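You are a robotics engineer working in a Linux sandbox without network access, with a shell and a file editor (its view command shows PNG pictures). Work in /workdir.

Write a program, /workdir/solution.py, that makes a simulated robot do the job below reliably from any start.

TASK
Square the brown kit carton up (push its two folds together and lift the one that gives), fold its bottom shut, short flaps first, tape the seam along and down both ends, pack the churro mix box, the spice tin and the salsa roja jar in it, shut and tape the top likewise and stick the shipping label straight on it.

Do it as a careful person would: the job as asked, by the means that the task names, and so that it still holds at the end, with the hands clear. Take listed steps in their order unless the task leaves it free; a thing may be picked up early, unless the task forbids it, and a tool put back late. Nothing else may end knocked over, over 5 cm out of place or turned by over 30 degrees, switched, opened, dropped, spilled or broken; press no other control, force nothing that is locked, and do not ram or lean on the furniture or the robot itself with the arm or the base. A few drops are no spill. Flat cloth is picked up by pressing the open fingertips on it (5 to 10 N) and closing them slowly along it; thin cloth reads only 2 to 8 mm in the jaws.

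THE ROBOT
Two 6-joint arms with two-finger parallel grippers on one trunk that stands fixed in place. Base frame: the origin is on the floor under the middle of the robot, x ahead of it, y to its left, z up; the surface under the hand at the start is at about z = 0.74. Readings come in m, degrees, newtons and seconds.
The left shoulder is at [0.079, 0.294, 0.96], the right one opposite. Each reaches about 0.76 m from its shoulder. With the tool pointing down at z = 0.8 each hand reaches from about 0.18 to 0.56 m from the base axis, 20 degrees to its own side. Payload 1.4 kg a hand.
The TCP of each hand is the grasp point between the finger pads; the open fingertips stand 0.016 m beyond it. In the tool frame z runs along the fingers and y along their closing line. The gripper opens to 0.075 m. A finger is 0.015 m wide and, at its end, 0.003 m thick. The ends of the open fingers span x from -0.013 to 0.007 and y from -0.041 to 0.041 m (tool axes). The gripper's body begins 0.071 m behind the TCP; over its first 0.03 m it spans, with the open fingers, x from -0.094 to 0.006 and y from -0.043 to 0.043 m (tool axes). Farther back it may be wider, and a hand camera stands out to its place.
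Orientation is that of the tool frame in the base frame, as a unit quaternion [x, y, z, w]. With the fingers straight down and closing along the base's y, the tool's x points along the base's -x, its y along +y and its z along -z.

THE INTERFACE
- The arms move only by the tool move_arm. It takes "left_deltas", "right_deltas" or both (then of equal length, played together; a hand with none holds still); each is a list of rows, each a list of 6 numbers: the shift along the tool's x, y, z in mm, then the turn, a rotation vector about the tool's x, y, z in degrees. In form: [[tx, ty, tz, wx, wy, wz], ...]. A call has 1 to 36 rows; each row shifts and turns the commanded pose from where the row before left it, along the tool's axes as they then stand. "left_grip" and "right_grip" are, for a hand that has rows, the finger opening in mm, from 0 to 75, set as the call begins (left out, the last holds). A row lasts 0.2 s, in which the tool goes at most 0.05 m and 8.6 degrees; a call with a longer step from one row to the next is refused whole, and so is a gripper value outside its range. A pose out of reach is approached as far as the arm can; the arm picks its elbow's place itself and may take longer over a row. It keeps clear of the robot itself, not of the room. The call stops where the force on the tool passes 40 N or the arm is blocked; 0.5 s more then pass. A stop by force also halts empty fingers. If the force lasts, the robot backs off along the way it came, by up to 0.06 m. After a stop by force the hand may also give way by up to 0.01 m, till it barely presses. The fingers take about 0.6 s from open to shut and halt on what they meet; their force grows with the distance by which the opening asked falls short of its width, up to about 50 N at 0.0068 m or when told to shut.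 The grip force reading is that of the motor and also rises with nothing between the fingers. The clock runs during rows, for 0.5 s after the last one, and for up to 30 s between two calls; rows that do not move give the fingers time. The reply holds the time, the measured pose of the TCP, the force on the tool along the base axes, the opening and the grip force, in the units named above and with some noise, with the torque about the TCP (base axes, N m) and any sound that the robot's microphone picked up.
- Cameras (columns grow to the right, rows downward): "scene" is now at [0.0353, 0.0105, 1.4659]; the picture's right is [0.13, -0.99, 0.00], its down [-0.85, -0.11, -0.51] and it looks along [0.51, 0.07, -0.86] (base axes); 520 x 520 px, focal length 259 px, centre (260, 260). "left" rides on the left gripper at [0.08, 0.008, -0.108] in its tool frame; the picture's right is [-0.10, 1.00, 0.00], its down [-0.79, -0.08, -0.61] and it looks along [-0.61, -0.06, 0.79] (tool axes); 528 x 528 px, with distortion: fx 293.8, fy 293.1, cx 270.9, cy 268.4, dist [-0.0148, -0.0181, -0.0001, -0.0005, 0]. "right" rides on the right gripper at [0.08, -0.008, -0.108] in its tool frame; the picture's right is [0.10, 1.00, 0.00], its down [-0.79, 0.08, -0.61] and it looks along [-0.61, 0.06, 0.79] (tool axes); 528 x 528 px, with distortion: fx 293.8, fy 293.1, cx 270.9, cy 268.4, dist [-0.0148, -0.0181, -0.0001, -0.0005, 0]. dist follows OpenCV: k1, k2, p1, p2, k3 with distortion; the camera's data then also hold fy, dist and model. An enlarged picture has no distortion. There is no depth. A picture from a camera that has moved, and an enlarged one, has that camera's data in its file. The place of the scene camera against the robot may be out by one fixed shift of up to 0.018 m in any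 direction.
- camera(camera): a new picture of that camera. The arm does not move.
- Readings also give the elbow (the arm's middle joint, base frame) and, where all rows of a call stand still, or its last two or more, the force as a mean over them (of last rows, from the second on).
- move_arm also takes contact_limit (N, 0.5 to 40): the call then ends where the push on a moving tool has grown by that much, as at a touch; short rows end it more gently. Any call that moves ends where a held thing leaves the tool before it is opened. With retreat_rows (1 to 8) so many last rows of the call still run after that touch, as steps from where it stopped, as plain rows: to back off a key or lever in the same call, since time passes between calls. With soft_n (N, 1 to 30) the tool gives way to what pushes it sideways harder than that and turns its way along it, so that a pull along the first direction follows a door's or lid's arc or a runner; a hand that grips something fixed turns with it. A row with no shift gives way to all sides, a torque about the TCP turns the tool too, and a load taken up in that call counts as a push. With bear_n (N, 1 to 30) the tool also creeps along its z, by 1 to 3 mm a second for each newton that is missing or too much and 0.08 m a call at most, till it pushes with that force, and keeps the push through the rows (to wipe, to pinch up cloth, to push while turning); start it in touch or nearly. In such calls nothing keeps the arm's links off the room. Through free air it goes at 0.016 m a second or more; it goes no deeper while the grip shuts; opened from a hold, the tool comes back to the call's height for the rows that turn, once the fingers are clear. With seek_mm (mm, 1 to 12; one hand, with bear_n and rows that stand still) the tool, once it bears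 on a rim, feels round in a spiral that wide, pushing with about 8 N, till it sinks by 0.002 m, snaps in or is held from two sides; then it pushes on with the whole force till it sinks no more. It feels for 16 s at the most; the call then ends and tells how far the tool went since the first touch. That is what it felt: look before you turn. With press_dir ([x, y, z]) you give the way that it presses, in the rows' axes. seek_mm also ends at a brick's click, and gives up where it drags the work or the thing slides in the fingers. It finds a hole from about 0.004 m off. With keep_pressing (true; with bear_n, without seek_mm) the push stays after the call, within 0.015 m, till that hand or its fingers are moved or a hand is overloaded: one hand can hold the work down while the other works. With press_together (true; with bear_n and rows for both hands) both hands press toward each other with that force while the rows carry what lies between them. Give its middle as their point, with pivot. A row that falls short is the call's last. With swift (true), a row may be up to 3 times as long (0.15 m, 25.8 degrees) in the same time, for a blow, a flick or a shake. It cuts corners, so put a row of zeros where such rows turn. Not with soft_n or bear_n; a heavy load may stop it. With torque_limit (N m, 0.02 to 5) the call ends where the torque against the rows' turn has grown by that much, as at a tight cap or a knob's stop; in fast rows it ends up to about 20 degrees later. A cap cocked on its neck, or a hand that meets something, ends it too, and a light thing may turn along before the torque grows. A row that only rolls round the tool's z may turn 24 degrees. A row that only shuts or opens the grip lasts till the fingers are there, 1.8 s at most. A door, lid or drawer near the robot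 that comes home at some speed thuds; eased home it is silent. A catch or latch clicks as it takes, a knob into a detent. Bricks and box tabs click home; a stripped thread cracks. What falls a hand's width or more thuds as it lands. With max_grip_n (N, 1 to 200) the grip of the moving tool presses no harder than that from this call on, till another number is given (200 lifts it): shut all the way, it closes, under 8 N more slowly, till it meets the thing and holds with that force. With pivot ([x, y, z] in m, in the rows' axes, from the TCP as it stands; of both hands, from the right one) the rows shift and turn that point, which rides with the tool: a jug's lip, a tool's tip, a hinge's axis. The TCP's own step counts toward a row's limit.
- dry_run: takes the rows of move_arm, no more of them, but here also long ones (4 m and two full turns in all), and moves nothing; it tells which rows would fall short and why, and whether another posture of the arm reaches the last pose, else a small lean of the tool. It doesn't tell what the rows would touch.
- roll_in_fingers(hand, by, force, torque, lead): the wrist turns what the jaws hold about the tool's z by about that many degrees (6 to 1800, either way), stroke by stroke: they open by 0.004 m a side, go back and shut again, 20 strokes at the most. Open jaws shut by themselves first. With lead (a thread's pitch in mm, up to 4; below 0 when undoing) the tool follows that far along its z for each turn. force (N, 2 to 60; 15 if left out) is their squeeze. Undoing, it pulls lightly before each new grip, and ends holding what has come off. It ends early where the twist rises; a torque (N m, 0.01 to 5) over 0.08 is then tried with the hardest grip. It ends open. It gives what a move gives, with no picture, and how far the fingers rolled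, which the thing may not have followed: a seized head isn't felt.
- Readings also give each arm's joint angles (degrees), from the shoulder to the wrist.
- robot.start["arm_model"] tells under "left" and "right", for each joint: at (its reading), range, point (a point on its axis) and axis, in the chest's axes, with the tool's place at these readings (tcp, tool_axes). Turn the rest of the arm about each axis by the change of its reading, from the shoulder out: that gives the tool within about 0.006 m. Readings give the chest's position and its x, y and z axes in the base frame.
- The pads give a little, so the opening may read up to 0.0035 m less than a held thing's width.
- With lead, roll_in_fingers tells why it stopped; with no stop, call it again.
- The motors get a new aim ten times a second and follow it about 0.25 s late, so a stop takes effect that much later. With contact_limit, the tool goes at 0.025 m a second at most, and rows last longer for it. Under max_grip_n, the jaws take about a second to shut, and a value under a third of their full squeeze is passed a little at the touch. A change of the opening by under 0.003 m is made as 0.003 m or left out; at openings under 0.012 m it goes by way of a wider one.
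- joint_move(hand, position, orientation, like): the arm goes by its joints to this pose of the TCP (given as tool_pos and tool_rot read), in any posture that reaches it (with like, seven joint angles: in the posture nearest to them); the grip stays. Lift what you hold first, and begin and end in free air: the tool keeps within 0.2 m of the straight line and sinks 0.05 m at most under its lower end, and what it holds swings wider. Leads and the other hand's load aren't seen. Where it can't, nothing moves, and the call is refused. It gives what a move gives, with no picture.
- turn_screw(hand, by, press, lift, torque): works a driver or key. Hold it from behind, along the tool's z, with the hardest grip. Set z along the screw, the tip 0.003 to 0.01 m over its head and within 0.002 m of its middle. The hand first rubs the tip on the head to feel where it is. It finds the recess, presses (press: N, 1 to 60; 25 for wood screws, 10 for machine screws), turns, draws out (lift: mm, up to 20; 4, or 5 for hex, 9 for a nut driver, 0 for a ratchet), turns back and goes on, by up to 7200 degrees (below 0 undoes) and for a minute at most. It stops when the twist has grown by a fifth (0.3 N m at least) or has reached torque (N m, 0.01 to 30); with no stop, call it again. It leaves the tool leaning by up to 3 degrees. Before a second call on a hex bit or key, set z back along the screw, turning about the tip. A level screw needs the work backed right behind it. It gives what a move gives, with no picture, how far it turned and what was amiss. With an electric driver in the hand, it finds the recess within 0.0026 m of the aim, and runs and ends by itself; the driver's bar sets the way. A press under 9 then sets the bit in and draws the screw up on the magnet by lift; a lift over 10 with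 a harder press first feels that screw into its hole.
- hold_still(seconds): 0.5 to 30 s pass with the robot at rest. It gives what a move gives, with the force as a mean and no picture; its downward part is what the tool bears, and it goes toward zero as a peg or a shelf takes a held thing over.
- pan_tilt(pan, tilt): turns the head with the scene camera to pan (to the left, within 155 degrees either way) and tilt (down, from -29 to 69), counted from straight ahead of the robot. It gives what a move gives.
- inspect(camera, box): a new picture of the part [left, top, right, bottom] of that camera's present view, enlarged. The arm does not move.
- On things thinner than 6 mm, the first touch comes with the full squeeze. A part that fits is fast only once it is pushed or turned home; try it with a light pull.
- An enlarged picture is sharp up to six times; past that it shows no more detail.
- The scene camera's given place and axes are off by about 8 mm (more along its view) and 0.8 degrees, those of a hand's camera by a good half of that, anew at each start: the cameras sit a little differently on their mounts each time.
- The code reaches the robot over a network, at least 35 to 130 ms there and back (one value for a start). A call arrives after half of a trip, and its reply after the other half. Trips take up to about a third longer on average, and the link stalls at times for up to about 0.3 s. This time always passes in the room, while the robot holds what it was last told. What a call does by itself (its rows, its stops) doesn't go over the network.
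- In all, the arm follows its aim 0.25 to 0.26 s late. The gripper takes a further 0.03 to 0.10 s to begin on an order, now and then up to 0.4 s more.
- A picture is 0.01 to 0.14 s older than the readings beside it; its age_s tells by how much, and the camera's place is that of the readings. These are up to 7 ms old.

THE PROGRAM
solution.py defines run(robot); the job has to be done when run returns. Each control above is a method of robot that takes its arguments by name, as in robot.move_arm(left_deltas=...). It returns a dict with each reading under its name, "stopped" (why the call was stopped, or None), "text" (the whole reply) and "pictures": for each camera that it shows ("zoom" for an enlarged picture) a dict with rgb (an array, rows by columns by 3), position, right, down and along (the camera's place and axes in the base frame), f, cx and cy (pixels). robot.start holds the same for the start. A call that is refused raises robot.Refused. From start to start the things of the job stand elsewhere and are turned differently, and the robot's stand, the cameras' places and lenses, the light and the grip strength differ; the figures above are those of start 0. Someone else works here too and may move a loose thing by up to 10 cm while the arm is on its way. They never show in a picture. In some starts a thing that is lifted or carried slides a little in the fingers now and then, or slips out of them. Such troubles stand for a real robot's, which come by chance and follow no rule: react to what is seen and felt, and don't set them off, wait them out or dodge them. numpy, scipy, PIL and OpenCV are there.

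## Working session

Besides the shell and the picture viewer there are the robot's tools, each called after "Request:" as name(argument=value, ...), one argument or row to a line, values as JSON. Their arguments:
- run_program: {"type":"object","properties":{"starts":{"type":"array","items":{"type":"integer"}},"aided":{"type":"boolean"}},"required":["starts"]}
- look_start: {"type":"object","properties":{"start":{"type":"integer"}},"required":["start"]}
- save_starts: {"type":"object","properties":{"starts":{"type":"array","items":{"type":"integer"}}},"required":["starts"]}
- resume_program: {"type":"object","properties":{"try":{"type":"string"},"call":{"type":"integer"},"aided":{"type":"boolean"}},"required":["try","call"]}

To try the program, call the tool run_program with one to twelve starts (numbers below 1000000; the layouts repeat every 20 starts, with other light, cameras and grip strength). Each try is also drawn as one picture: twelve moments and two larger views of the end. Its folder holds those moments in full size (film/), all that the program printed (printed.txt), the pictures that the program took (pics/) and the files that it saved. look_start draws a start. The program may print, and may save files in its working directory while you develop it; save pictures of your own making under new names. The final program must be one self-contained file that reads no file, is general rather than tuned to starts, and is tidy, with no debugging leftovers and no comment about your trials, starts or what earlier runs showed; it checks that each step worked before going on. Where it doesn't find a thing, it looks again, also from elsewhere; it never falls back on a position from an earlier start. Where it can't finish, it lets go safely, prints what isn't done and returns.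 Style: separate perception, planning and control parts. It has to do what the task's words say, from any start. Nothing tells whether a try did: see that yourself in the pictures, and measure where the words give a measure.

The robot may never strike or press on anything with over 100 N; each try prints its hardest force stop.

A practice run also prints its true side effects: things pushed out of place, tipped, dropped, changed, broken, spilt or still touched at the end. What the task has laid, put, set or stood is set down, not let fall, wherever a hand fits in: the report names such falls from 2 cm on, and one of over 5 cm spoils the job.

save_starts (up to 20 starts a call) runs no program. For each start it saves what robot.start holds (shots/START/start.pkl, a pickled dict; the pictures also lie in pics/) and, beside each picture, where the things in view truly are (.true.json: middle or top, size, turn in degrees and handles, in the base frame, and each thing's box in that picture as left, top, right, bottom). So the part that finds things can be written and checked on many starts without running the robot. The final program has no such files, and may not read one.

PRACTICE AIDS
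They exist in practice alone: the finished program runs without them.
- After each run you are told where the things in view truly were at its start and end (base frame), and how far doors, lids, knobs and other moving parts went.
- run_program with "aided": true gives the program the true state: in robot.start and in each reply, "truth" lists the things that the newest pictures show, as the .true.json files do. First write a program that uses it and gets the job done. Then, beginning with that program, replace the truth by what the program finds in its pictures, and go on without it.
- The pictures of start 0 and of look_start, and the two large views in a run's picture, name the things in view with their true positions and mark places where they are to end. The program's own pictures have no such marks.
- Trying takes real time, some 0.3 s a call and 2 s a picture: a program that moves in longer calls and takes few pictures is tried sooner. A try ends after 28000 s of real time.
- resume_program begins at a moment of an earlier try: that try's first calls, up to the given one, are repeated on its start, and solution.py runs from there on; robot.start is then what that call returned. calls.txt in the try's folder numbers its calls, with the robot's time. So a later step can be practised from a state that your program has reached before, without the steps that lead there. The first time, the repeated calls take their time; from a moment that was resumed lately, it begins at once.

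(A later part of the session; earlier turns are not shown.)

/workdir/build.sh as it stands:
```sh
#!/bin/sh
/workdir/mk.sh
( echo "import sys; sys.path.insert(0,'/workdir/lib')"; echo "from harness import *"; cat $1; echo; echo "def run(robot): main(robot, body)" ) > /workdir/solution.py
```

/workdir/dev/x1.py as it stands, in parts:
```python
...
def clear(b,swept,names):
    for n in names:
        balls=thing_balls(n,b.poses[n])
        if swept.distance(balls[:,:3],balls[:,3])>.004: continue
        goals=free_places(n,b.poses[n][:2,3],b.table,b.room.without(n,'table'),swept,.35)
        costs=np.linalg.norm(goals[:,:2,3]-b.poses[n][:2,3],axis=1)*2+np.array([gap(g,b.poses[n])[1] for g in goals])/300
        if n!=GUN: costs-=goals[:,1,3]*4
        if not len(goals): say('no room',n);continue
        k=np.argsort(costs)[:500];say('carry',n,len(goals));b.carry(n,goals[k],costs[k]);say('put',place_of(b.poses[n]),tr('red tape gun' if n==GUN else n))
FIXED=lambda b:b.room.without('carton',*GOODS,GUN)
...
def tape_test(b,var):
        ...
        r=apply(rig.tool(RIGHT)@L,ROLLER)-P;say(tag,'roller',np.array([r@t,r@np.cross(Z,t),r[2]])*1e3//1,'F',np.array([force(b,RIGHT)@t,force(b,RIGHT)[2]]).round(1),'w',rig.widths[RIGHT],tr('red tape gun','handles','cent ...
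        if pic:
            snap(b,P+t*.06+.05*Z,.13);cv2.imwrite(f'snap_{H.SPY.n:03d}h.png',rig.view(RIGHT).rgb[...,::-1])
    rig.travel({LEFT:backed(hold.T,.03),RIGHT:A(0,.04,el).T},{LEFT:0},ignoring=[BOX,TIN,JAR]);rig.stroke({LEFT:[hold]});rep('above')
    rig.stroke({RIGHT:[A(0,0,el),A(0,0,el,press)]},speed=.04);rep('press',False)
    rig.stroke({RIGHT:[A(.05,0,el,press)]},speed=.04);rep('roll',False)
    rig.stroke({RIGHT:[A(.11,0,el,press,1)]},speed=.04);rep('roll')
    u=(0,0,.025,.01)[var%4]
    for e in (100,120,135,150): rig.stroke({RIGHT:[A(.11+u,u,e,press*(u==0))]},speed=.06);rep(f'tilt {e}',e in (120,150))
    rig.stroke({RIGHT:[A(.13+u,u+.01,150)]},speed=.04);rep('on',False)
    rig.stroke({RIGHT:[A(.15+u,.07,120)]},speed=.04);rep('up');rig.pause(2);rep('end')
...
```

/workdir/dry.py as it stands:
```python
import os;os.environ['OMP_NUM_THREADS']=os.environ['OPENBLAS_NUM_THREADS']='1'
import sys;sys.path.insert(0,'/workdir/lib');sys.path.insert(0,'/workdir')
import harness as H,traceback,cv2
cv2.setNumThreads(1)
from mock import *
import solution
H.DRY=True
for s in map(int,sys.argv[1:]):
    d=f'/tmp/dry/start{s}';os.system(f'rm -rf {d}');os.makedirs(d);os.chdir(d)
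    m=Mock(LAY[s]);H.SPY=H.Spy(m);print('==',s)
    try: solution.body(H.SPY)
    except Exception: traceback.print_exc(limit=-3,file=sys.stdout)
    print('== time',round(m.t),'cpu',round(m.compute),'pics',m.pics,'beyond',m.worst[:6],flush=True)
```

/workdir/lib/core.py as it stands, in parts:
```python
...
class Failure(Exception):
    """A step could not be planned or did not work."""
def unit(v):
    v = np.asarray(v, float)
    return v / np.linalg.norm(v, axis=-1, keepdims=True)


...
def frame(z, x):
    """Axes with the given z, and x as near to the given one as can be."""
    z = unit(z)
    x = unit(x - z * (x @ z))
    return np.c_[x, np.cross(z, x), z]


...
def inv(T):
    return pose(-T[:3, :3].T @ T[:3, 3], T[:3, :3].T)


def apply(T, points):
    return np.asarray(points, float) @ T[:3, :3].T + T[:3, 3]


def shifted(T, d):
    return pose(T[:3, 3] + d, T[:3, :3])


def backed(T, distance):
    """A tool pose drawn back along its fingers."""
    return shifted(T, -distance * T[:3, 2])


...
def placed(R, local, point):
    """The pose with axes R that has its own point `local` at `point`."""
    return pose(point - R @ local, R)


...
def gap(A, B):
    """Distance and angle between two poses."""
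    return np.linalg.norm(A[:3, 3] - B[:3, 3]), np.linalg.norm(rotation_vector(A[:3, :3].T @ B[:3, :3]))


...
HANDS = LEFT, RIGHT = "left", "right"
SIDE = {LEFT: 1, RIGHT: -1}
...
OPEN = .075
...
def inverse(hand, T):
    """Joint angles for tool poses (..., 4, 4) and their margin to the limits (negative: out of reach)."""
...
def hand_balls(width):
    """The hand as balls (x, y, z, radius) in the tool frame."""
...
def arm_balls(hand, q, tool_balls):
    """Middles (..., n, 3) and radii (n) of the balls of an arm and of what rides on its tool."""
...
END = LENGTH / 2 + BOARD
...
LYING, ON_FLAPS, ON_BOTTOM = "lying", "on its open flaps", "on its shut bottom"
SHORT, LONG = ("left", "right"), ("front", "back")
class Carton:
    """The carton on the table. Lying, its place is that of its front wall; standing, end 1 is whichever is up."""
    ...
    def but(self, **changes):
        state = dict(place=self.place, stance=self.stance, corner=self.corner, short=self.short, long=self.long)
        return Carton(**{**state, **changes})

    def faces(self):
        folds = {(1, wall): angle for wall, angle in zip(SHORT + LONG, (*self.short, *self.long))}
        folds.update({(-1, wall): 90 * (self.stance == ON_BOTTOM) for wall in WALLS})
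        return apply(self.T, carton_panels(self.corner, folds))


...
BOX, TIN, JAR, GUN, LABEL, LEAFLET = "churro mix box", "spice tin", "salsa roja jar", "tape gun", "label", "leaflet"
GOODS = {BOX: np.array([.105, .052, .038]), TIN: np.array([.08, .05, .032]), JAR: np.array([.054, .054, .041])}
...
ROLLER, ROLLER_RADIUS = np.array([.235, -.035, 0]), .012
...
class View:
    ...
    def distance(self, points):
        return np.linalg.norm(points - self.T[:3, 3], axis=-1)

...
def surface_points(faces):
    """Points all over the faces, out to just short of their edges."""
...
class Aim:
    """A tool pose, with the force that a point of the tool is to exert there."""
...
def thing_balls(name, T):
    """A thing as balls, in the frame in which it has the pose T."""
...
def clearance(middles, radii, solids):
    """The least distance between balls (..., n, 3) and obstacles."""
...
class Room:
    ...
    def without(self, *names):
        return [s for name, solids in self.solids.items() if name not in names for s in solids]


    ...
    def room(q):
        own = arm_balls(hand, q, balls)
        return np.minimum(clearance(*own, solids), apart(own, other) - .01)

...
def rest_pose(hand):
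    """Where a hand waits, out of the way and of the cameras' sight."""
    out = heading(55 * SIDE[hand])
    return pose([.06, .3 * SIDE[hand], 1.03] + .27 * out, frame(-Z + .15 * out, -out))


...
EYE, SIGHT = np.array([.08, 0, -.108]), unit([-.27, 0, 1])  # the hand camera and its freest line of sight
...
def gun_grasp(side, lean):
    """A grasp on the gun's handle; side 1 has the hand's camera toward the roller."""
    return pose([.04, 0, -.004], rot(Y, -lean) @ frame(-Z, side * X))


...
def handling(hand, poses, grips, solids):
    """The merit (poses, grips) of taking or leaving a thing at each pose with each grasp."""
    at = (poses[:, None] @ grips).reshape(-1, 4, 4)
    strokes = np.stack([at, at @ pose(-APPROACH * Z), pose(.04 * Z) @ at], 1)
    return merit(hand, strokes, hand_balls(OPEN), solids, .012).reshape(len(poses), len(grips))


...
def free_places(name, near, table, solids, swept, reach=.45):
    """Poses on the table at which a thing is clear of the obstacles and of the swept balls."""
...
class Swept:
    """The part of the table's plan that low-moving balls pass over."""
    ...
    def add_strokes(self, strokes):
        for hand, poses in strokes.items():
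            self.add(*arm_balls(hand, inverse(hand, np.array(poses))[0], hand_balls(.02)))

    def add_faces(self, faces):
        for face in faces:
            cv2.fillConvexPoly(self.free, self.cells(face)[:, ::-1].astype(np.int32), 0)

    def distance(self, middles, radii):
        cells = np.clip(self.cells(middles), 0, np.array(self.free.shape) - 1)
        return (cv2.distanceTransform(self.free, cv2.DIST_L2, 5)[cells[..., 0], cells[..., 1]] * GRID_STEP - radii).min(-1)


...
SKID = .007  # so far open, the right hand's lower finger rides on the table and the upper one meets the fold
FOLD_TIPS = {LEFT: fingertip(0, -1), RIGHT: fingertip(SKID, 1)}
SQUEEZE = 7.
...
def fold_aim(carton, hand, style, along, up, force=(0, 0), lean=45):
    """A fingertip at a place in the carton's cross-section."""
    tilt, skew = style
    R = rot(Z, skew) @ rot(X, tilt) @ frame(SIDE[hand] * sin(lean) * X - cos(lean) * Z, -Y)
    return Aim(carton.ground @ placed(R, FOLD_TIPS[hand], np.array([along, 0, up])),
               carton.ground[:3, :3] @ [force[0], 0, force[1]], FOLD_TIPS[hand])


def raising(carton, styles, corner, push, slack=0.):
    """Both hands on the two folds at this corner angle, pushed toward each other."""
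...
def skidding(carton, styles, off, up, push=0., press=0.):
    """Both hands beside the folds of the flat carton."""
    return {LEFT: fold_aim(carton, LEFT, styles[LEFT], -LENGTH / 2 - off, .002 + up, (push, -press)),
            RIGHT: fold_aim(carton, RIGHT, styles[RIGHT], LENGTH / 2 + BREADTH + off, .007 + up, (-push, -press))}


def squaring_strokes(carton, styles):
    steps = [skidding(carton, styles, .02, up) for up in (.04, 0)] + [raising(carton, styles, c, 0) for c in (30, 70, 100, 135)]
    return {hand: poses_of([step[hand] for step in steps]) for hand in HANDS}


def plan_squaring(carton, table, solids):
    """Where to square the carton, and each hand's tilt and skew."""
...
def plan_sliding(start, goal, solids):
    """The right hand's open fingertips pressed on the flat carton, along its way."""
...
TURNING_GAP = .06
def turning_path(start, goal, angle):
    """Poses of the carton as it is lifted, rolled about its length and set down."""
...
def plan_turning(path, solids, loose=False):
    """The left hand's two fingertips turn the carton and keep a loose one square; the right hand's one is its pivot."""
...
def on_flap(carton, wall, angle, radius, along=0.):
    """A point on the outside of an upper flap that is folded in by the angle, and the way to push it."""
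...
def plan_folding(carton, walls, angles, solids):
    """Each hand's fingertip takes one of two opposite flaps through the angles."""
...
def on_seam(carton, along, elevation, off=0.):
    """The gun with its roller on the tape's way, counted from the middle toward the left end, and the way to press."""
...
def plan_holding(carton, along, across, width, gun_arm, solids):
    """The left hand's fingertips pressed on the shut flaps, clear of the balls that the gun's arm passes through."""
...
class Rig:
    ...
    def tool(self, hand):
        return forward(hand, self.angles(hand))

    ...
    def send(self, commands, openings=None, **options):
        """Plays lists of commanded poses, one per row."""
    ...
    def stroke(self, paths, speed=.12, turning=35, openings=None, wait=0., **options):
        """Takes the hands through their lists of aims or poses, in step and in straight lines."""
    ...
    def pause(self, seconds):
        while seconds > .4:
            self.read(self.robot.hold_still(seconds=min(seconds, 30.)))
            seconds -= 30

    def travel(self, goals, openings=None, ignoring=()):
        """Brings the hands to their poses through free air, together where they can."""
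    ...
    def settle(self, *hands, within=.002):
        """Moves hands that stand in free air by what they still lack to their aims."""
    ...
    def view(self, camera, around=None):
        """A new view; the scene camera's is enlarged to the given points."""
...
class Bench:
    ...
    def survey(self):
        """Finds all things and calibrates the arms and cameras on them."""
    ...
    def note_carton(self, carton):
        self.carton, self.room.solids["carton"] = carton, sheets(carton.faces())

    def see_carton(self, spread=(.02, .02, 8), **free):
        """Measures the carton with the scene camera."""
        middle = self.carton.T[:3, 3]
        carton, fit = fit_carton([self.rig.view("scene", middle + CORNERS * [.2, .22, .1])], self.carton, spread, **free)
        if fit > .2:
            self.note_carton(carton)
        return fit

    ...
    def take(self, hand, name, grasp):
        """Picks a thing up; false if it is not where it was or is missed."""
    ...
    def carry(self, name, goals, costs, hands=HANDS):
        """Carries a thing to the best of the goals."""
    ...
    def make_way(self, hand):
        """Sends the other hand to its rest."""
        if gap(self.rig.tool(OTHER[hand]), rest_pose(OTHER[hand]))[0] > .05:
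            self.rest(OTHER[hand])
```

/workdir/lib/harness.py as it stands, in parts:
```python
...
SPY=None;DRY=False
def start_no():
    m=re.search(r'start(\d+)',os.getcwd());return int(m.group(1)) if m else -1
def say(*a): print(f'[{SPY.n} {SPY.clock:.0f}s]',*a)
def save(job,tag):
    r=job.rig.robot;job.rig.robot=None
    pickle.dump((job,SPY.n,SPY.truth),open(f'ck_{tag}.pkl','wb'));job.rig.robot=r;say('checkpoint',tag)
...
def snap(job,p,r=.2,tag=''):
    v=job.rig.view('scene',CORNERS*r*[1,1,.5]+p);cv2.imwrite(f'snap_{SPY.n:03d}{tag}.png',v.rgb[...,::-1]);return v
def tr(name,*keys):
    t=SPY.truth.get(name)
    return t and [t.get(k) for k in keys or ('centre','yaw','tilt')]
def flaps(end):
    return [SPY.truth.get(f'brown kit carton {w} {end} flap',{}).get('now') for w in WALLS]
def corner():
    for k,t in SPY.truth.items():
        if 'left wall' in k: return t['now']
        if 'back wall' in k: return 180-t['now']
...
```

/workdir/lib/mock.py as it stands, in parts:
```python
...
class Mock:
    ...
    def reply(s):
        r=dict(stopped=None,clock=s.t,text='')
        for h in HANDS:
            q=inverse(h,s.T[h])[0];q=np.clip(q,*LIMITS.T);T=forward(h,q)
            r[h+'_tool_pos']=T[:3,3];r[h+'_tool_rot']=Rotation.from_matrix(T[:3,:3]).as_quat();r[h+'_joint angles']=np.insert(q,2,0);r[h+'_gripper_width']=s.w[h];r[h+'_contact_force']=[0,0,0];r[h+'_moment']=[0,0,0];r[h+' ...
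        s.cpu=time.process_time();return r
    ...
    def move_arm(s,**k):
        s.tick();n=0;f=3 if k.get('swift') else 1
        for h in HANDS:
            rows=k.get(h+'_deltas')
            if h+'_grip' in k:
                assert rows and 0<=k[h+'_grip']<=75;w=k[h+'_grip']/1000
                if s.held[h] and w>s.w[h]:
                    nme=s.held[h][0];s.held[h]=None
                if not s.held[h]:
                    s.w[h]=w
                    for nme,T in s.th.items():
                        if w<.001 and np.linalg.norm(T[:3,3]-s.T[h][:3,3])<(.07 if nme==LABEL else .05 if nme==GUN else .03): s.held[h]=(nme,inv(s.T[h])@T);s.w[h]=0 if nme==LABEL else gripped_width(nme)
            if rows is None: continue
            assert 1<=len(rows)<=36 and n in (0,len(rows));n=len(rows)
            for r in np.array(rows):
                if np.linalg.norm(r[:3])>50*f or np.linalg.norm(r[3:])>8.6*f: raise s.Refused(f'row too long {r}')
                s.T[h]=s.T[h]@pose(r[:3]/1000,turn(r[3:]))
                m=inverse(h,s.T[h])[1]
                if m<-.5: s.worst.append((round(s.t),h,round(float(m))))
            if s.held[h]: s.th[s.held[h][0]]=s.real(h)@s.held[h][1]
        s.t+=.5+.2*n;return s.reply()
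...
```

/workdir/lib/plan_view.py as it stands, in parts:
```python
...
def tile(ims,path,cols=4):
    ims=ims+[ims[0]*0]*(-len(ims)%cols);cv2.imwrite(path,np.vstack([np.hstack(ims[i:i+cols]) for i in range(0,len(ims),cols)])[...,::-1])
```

```bash
cd /workdir && cat >> lib/harness.py <<'E'
TRACE=None
def n0(v): return '['+' '.join('%.0f'%x if x is not None else '-' for x in v)+']'
def trace(job):
    """logs every move to trace.txt"""
    global TRACE
    TRACE=open('trace.txt','a',buffering=1);send=Rig.send
    def logged(rig,commands,*a,**k):
        names=[f.name for f in traceback.extract_stack()[:-1] if f.name not in('send','logged','main','run','<module>')][-3:]
        try: send(rig,commands,*a,**k)
        finally:
            G=job.carton.ground[:3,:3] if job.carton else np.eye(3);t=''
            for h in commands:
                A=rig.aims[h];t+=f" {h[0].upper()} lag{n0((apply(rig.tool(h),A.at)-apply(A.T,A.at))@G*1e3)} F{n0(np.array(rig.reply[h+'_contact_force'])@G)} w{rig.widths[h]*1e3:.0f}"
            c=tr('brown kit carton');end='top' if job.carton and job.carton.stance==ON_BOTTOM else 'bottom'
            snd=' '.join(re.findall(r'[^.\n]*(?:heard|ound:|microphone)[^.\n]*',rig.reply['text']))
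            if c: t+=f" | {n0(np.array(c[0])*1e3)} {c[1]:.0f} {c[2]} c{corner() or 0:.0f} {n0(flaps(end))}"
            print(f"{SPY.n} {SPY.clock:.0f}s {'/'.join(names)}{t} {snd} {rig.reply['stopped'] or ''}",file=TRACE)
    Rig.send=logged
def hsnap(job,hand,tag='h'): cv2.imwrite(f'snap_{SPY.n+1:03d}{tag}.png',job.rig.view(hand).rgb[...,::-1])
E
cat > tr <<'E'
#!/bin/sh
# tr RUN START [pattern] [width]
cat /workdir/runs/*$1_*$2/trace.txt | grep -E "${3:-.}" | cut -c1-${4:-190}
E
chmod +x tr
cat > src/80_job.py <<'E'


# ======================================================================================
# Control: the steps of the job
# ======================================================================================

def in_step(steps):
    """From a list of aims for both hands to a list for each hand."""
    return {hand: [step[hand] for step in steps] for hand in HANDS}


class Job(Bench):
    def fixtures(self):
        return self.room.without("carton", GUN, *GOODS)

    def clear(self, swept, names):
        """Moves things out of the swept part of the table."""
        for name in names:
            balls, start = thing_balls(name, self.poses[name]), self.poses[name]
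            if swept.distance(balls[:, :3], balls[:, 3]) < .004:
                goals = free_places(name, start[:2, 3], self.table, self.room.without(name, "table"), swept, .35)
                costs = np.array([np.dot(gap(goal, start), [2, 1 / 300]) - 4 * goal[1, 3] * (name != GUN) for goal in goals])
                best = np.argsort(costs)[:500]
                self.carry(name, goals[best], costs[best])

    def stage_gun(self, grasp, swept):
        """Lays the gun clear of the swept part, so that it can be taken with the grasp for taping."""
        start, solids = self.poses[GUN], self.room.without(GUN)
        balls = thing_balls(GUN, start)
        if handling(RIGHT, start[None], grasp[None], solids)[0, 0] < .3 or swept.distance(balls[:, :3], balls[:, 3]) < .004:
            goals = free_places(GUN, start[:2, 3], self.table, solids[1:], swept, .3)
            goals = goals[handling(RIGHT, goals, grasp[None], solids)[:, 0] > .5]
            self.carry(GUN, goals, np.array([np.dot(gap(goal, start), [2, 1 / 200]) for goal in goals]), [RIGHT])

    def slide_flat(self, goal):
        """Draws the flat carton to the goal under the right hand's fingertips."""
        rig = self.rig
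        for _ in range(3):
            if np.linalg.norm((self.carton.place - goal.place) * [1, 1, .002]) < .018:
                return
            self.make_way(RIGHT)
            poses, score = plan_sliding(self.carton, goal, self.room.without("carton"))
            if score <= -9:
                raise Failure("the flat carton is out of reach")
            force = 6 * (.4 * unit(poses[-1][:3, 3] - poses[0][:3, 3]) - Z)
            rig.travel({RIGHT: shifted(poses[0], .03 * Z)}, {RIGHT: OPEN})
            rig.stroke({RIGHT: [poses[0], Aim(poses[0], -6 * Z), *(Aim(T, force) for T in poses[1:]),
                                poses[-1], shifted(poses[-1], .03 * Z)]}, speed=.08)
            rig.travel({RIGHT: shifted(rest_pose(RIGHT), .1 * Y)})
            self.note_carton(goal)
            self.see_carton((.08, .08, 30))

    def square(self, styles):
        """Pushes the folds together, lifts the right one and bends the corners past square until they stay so."""
        rig, carton = self.rig, self.carton
        rig.travel({hand: aim.T for hand, aim in skidding(carton, styles, .02, .04).items()}, {LEFT: 0, RIGHT: SKID})
        rig.stroke(in_step([skidding(carton, styles, .02, 0, 0, 3)]), speed=.08)
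        steps = [skidding(carton, styles, 0, 0, push, 3) for push in (0, 5, 8, 13)]
        for step, up, push in zip(steps[2:], (.04, .05), (8, 13)):
            step[RIGHT] = fold_aim(carton, RIGHT, styles[RIGHT], .257, up, (-push, 0))
        rig.stroke(in_step(steps), speed=.04)
        rig.stroke(in_step([raising(carton, styles, 35, 13), raising(carton, styles, 50, 9)]), speed=.06)
        if np.linalg.norm(np.subtract(*(apply(rig.tool(hand), FOLD_TIPS[hand]) for hand in HANDS))) > .348:
            raise Failure("the carton did not open")
        rig.stroke(in_step([raising(carton, styles, *step) for step in ((70, 5), (90, 3), (112, 3), (130, 3))]), speed=.08)
        rig.pause(5)
        steps = [raising(carton, styles, corner, 0, .018) for corner in (115, 95, 70)]
        rig.stroke(in_step(steps), speed=.15)
        self.note_carton(Carton(carton.place))
        self.see_carton(corner=8)
        rig.stroke({hand: [backed(aim.T, .04)] for hand, aim in steps[-1].items()})

    def turn(self, goal, angle):
        """Takes the carton by its ends, rolls it about its length and sets it down at the goal."""
        rig, path = self.rig, turning_path(self.carton, goal, angle)
        poses, score = plan_turning(path, self.room.without("carton"), goal.stance == ON_FLAPS)
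        if score <= -9:
            raise Failure("no way to turn the carton")

        def aims(k, off=0., squeeze=0.):
            return {hand: Aim(shifted(poses[hand][k], -SIDE[hand] * off * path[k][:3, 0]), SIDE[hand] * squeeze * path[k][:3, 0])
                    for hand in HANDS}

        rig.travel({hand: aim.T for hand, aim in aims(0, .025).items()}, {LEFT: TURNING_GAP, RIGHT: 0})
        rig.stroke(in_step([aims(0), aims(0, 0, SQUEEZE)]), speed=.05)
        rig.stroke(in_step([aims(k, 0, SQUEEZE) for k in range(1, len(path))]), speed=.1)
        rig.stroke(in_step([aims(-1), aims(-1, .03)]), speed=.06)
        self.note_carton(goal)
        self.see_carton((.03, .03, 12), corner=4)
E
cat > dev/x2.py <<'E'
import harness as H
def prepare(b):
    rig=b.rig;c0=b.carton
    c,styles=plan_squaring(c0,b.table,b.fixtures());lying=Carton(c.place);best=(-9,);G=gun_grasp(1,0);W=END+.064
    for x,y,yaw in ((.42,-.12,-90),(.44,-.13,-90),(.40,-.14,-90),(.44,-.07,-75),(.45,-.13,-65)):
        goal=Carton((x,y,yaw),ON_FLAPS)
        if x<b.table[0]+.1 or clearance(surface_points(goal.faces()),.03,b.fixtures()[1:])<0: continue
        t,s1=plan_turning(turning_path(lying,goal,-90),b.fixtures(),True)
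        s2=max(plan_folding(goal.but(short=90),w,(-20,20,55,90),b.fixtures())[2] for w in (LONG,LONG[::-1]))
        say('goal?',goal.place,s1,s2)
        if min(s1,s2)>best[0]: best=min(s1,s2),goal,t
        if best[0]>.25: break
    goal=best[1];sw=Swept();sw.add_strokes(squaring_strokes(c,styles));sw.add_strokes(best[2]);sw.add_faces(c.faces());sw.add_faces(goal.faces())
    for q in np.linspace(c0.place,c.place,5): sw.add_faces(c.but(place=q).faces())
    b.clear(sw,[TIN,BOX,JAR]);b.stage_gun(G,sw);b.slide_flat(c);save(b,'clear')
    b.square(styles);say('square',b.carton.place,b.carton.corner,corner());b.turn(goal,-90);say('stands',b.carton.place,b.carton.corner,tr('brown kit carton'),corner());save(b,'turned')
def flaps_test(b,var):
    rig=b.rig;c=b.carton;angles=(-20,20,55,90,(130,115,140)[var%3]);F=(6,8)[var%2]
    f,push,s=plan_folding(c,SHORT,angles,b.room.without('carton'));say('short',s)
    A=lambda k,F:{h:Aim(f[h][k],F*push[h][k]) for h in HANDS}
    rig.travel({h:f[h][0] for h in HANDS},{LEFT:0,RIGHT:0})
    for k in range(1,5): rig.stroke(in_step([A(k,F*min(1,angles[k]/50))]),speed=.08)
    snap(b,c.lid[:3,3])
    for hold in (0,6):
        if hold: rig.stroke(in_step([A(3,0),A(4,F)]),speed=.08);rig.pause(hold);say('held',flaps('bottom'))
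        rig.stroke(in_step([A(k,0) for k in (4,3,2,1)]));say('free',hold,flaps('bottom'),flaps('top'),corner())
    rig.stroke({h:[shifted(f[h][1],.04*Z)] for h in HANDS})
    b.note_carton(c.but(short=85.));fit=b.see_carton(corner=4,short=15);c=b.carton;say('seen',fit,c.place,c.corner,c.short);snap(b,c.lid[:3,3]);save(b,'short')
    angles=(-20,20,55,90);plans={w:plan_folding(c,w,angles,b.room.without('carton')) for w in (LONG,LONG[::-1])};walls=max(plans,key=lambda w:plans[w][2]);f,push,s=plans[walls];say('long',walls,s)
    if s<=-9:
        c=c.but(short=90);plans={w:plan_folding(c,w,angles,b.room.without('carton')) for w in (LONG,LONG[::-1])};walls=max(plans,key=lambda w:plans[w][2]);f,push,s=plans[walls];say('long',walls,s)
    rig.travel({h:f[h][0] for h in HANDS})
    for k in range(1,4): rig.stroke(in_step([A(k,(F+2)*min(1,angles[k]/50))]),speed=.08)
    rig.pause(4);say('long held',flaps('bottom'),flaps('top'));snap(b,c.lid[:3,3])
    rig.stroke({LEFT:[f[LEFT][k] for k in (3,2,1)]+[shifted(f[LEFT][1],.05*Z)]});say('left free',flaps('bottom'))
    G=gun_grasp(1,0);W=END+.064
    P=np.array([on_seam(c,a,e)[0]@G for a,e in ((-W,100),(-END,95),(-.02,90))]);B=np.vstack([hand_balls(.022),thing_balls(GUN,inv(G))]);m,r=arm_balls(RIGHT,inverse(RIGHT,P)[0],B);m2,r2=rig.body(RIGHT)
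    S,s=plan_holding(c,-.065,0,.045,(np.vstack([m.reshape(-1,3),m2]),np.r_[np.tile(r,len(P)),r2-.015]),b.room.without('carton'));say('hold',s)
    end=on_flap(c,walls[0],90,.051)[0];arc=[shifted(S[1],on_flap(c,walls[0],a,.051)[0]-end) for a in (10,40,65,90)]
    b.note_carton(c.but(short=90,long=90));rig.travel({LEFT:shifted(arc[0],.05*Z)},{LEFT:.045})
    rig.stroke({LEFT:[arc[0]]+[Aim(T,(F+2)*on_flap(c,walls[0],a,0)[1]) for T,a in zip(arc[1:],(40,65,90))]+[Aim(S[1],-(15,20)[var%2]*Z)]},speed=.08)
    rig.stroke({RIGHT:[f[RIGHT][3],shifted(f[RIGHT][3],.06*Z)]});say('left holds',flaps('bottom'),flaps('top'))
    say('take',b.take(RIGHT,GUN,G));fit=b.see_carton();say('seen',fit,b.carton.place,tr('brown kit carton'),flaps('bottom'));snap(b,c.lid[:3,3]);save(b,'gun')
def tape_test(b,var):
    rig=b.rig;c=b.carton;L=rig.loads[RIGHT].T;W=END+.064;el=(100,120,90)[var%3];Fw=(3,5)[var%2];Ft=(5,8)[var//2%2]
    def A(a,e,F=0,off=0): T,n=on_seam(c,a,e,off);return Aim(T@inv(L),F*n,apply(L,ROLLER))
    def rep(tag,a,hand=False):
        say(tag,tr('red tape gun','handles','tilt'),[k for k in H.SPY.truth if 'tape' in k or 'strip' in k],flaps('bottom'));snap(b,apply(c.lid,[-a*.6,0,0]),.16)
        if hand: hsnap(b,LEFT)
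    rig.travel({RIGHT:A(-W,el,0,.035).T});rig.settle(RIGHT);rep('near',-W)
    rig.stroke({RIGHT:[A(-W,el),A(-W,el,Fw)]},speed=.04,wait=.4);rep('wall',-W)
    rig.stroke({RIGHT:[A(-END-.019,el,Fw)]},speed=.04);rep('edge',-W)
    rig.stroke({RIGHT:[A(-END-.01,el-5,Fw*.6),A(-END,95,Fw*.6),A(-END+.03,90,Ft)]},speed=.04)
    rig.stroke({RIGHT:[A(-.02,90,Ft)]},speed=.05);rep('top',0)
    T=rig.aims[LEFT].T;rig.stroke({LEFT:[T,shifted(T,.07*Z)]},speed=.08)
    look=placed(frame(unit([.3,-.75,-.5]),-Z)@frame(SIGHT,X).T,EYE,c.lid[:3,3]+[-.12,.42,.16])
    rig.travel({LEFT:look if inverse(LEFT,look)[1]>0 else rest_pose(LEFT)});rep('alone',0,True)
    rig.stroke({RIGHT:[A(.05,60,Ft)]},speed=.05);rig.stroke({RIGHT:[A(END-.01,35,Ft)]},speed=.05);rep('far',END,True)
    rig.stroke({RIGHT:[A(END+.005,30,2),A(END+.019,30,1)]},speed=.04);rig.stroke({RIGHT:[A(W,30,1)]},speed=.04);rep('down',END,True)
    for e in (45,60,75): rig.stroke({RIGHT:[A(W+.005,e,0,.003+max(e-45,0)*.0007)]},speed=.04);rep(f'tilt {e}',END,True)
    rig.stroke({RIGHT:[A(W+.03,60,0,.03)]},speed=.04);rep('pull',END,True)
    rig.stroke({RIGHT:[A(W,50,0,.06),shifted(A(W,50,0,.06).T,.1*Z)]},speed=.06);rep('away',END,True)
    rig.travel({RIGHT:shifted(b.poses[GUN]@inv(L),.1*Z)});rep('end',0,True)
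def body(robot,s=None):
    s=start_no() if s is None else s
    Bench.belief=lambda b:b.carton and b.carton.faces()
    b=Job(robot);trace(b)
    if H.DRY: robot.r.job=b
    b.survey();var=s//20+3*(s%20==1)
    prepare(b);flaps_test(b,var);tape_test(b,var)
E
./build.sh dev/x2.py; sed -n 43,58p src/35_find.py; time python dry.py 1 2 2>&1 | cut -c1-200
```

```text
def fit_carton(views, guess, spread, **free):
    """The carton near a guess and how well it fits; free names the angles that may differ too, and by how much."""
    sizes = [np.size(getattr(guess, name)) for name in free]

    def model(values):
        parts = np.split(values[3:], np.cumsum(sizes)[:-1])
        return guess.but(place=values[:3], **{name: part.squeeze()[()] for name, part in zip(free, parts)})

    values = np.concatenate([guess.place] + [np.ravel(getattr(guess, name)) for name in free])
    points = surface_points(guess.but(place=(0, 0, 0)).faces())
    values[:3], covered = search_place(views, "card", points, guess.place, spread, count=350)
    values, share, count = fit_edges(views, lambda v: model(v).faces(), "card", values,
                                     np.r_[.02, .02, 6, np.repeat(list(free.values()), sizes)], (.016, .01, .006, .004))
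    return model(values), share * min(1, count / 60) * ramp(covered, .3, .6)


== 1
[21 17s] goal? [  0.42  -0.12 -90.  ] 0.5096334594049394 0.4234509017475312
[57 81s] checkpoint clear
[66 102s] square [  0.393  -0.141 -99.928] 89.70355166576472 None
[71 115s] stands [  0.416  -0.121 -90.254] 89.42930548485754 None None
[71 115s] checkpoint turned
[71 115s] short 0.3569125505156402
[78 125s] free 0 [None, None, None, None] [None, None, None, None] None
[80 134s] held [None, None, None, None]
[81 136s] free 6 [None, None, None, None] [None, None, None, None] None
[83 137s] seen 0.9328358208955224 [  0.413  -0.122 -90.325] 89.4254428179463 [83.462 86.297]
[84 137s] checkpoint short
[84 137s] long ('back', 'front') 0.4231080919184331
[89 151s] long held [None, None, None, None] [None, None, None, None]
[91 153s] left free [None, None, None, None]
[91 153s] hold 0.8709364543563393
[94 161s] left holds [None, None, None, None] [None, None, None, None]
[100 170s] take False
[101 170s] seen 0.8315789473684211 [  0.41   -0.124 -90.968] None [None, None, None, None]
[102 170s] checkpoint gun
Traceback (most recent call last):
  File "/workdir/dry.py", line 11, in <module>
    try: solution.body(H.SPY)
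         ~~~~~~~~~~~~~^^^^^^^
  File "/workdir/solution.py", line 72, in body
    prepare(b);flaps_test(b,var);tape_test(b,var)
                                 ~~~~~~~~~^^^^^^^
  File "/workdir/solution.py", line 47, in tape_test
    rig=b.rig;c=b.carton;L=rig.loads[RIGHT].T;W=END+.064;el=(100,120,90)[var%3];Fw=(3,5)[var%2];Ft=(5,8)[var//2%2]
                           ^^^^^^^^^^^^^^^^^^
AttributeError: 'NoneType' object has no attribute 'T'
== time 170 cpu 17 pics 28 beyond []
== 2
[21 17s] goal? [  0.44  -0.13 -90.  ] 0.7910254037844384 0.3392777301639972
[67 88s] checkpoint clear
[76 110s] square [  0.425  -0.08  -99.897] 89.77838085395102 None
[81 123s] stands [  0.437  -0.13  -90.231] 89.49631648457272 None None
[81 123s] checkpoint turned
[81 123s] short 0.3570236546424691
[88 133s] free 0 [None, None, None, None] [None, None, None, None] None
[90 142s] held [None, None, None, None]
[91 144s] free 6 [None, None, None, None] [None, None, None, None] None
[93 145s] seen 0.852112676056338 [  0.435  -0.131 -90.324] 89.51739133249772 [83.589 86.536]
[94 145s] checkpoint short
[94 145s] long ('back', 'front') 0.33955636667111644
[99 157s] long held [None, None, None, None] [None, None, None, None]
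[101 160s] left free [None, None, None, None]
[101 160s] hold 0.7107878320853477
[104 168s] left holds [None, None, None, None] [None, None, None, None]
[110 177s] take False
[111 177s] seen 0.8285714285714286 [  0.433  -0.133 -90.89 ] None [None, None, None, None]
[112 177s] checkpoint gun
Traceback (most recent call last):
  File "/workdir/dry.py", line 11, in <module>
    try: solution.body(H.SPY)
         ~~~~~~~~~~~~~^^^^^^^
  File "/workdir/solution.py", line 72, in body
    prepare(b);flaps_test(b,var);tape_test(b,var)
                                 ~~~~~~~~~^^^^^^^
  File "/workdir/solution.py", line 47, in tape_test
    rig=b.rig;c=b.carton;L=rig.loads[RIGHT].T;W=END+.064;el=(100,120,90)[var%3];Fw=(3,5)[var%2];Ft=(5,8)[var//2%2]
                           ^^^^^^^^^^^^^^^^^^
AttributeError: 'NoneType' object has no attribute 'T'
== time 177 cpu 15 pics 29 beyond []
real	0m33.839s
user	0m33.134s
sys	0m0.624s
```

```bash
cd /workdir && sed -i "s/nme=s.held\[h\]\[0\];s.held\[h\]=None/nme=s.held[h][0];s.th[nme]=resting(nme,*place_of(s.T[h]@s.held[h][1]));s.held[h]=None/" lib/mock.py && time python dry.py 1 2 2>&1 | cut -c1-200 | grep -A40 take
```

```text
[99 168s] take True
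[100 168s] seen 0.8315789473684211 [  0.41   -0.124 -90.968] None [None, None, None, None]
[101 168s] checkpoint gun
[103 175s] near None [] [None, None, None, None]
[105 179s] wall None [] [None, None, None, None]
[107 180s] edge None [] [None, None, None, None]
[110 186s] top None [] [None, None, None, None]
[113 190s] alone None [] [None, None, None, None]
[117 198s] far None [] [None, None, None, None]
[121 202s] down None [] [None, None, None, None]
[124 204s] tilt 45 None [] [None, None, None, None]
[127 206s] tilt 60 None [] [None, None, None, None]
[130 208s] tilt 75 None [] [None, None, None, None]
[133 210s] pull None [] [None, None, None, None]
[136 214s] away None [] [None, None, None, None]
[140 223s] end None [] [None, None, None, None]
== time 223 cpu 17 pics 50 beyond []
== 2
[21 17s] goal? [  0.44  -0.13 -90.  ] 0.7910254037844384 0.3392777301639972
[67 87s] checkpoint clear
[76 108s] square [  0.425  -0.08  -99.897] 89.77838085395102 None
[81 122s] stands [  0.437  -0.13  -90.231] 89.49631648457272 None None
[81 122s] checkpoint turned
[81 122s] short 0.3570236546424691
[88 132s] free 0 [None, None, None, None] [None, None, None, None] None
[90 140s] held [None, None, None, None]
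[91 142s] free 6 [None, None, None, None] [None, None, None, None] None
[93 143s] seen 0.852112676056338 [  0.435  -0.131 -90.324] 89.51739133249772 [83.589 86.536]
[94 143s] checkpoint short
[94 143s] long ('back', 'front') 0.33955636667111644
[99 156s] long held [None, None, None, None] [None, None, None, None]
[101 158s] left free [None, None, None, None]
[101 158s] hold 0.7107878320853477
[104 166s] left holds [None, None, None, None] [None, None, None, None]
[109 174s] take True
[110 174s] seen 0.8285714285714286 [  0.433  -0.133 -90.89 ] None [None, None, None, None]
[111 174s] checkpoint gun
[113 181s] near None [] [None, None, None, None]
[115 184s] wall None [] [None, None, None, None]
[117 186s] edge None [] [None, None, None, None]
[120 191s] top None [] [None, None, None, None]
[123 195s] alone None [] [None, None, None, None]
[127 203s] far None [] [None, None, None, None]
[131 207s] down None [] [None, None, None, None]
[134 209s] tilt 45 None [] [None, None, None, None]
[137 211s] tilt 60 None [] [None, None, None, None]
[140 213s] tilt 75 None [] [None, None, None, None]
[143 215s] pull None [] [None, None, None, None]
[146 219s] away None [] [None, None, None, None]
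[149 227s] end None [] [None, None, None, None]
== time 227 cpu 14 pics 51 beyond []
real	0m33.447s
user	0m32.960s
sys	0m0.472s
```

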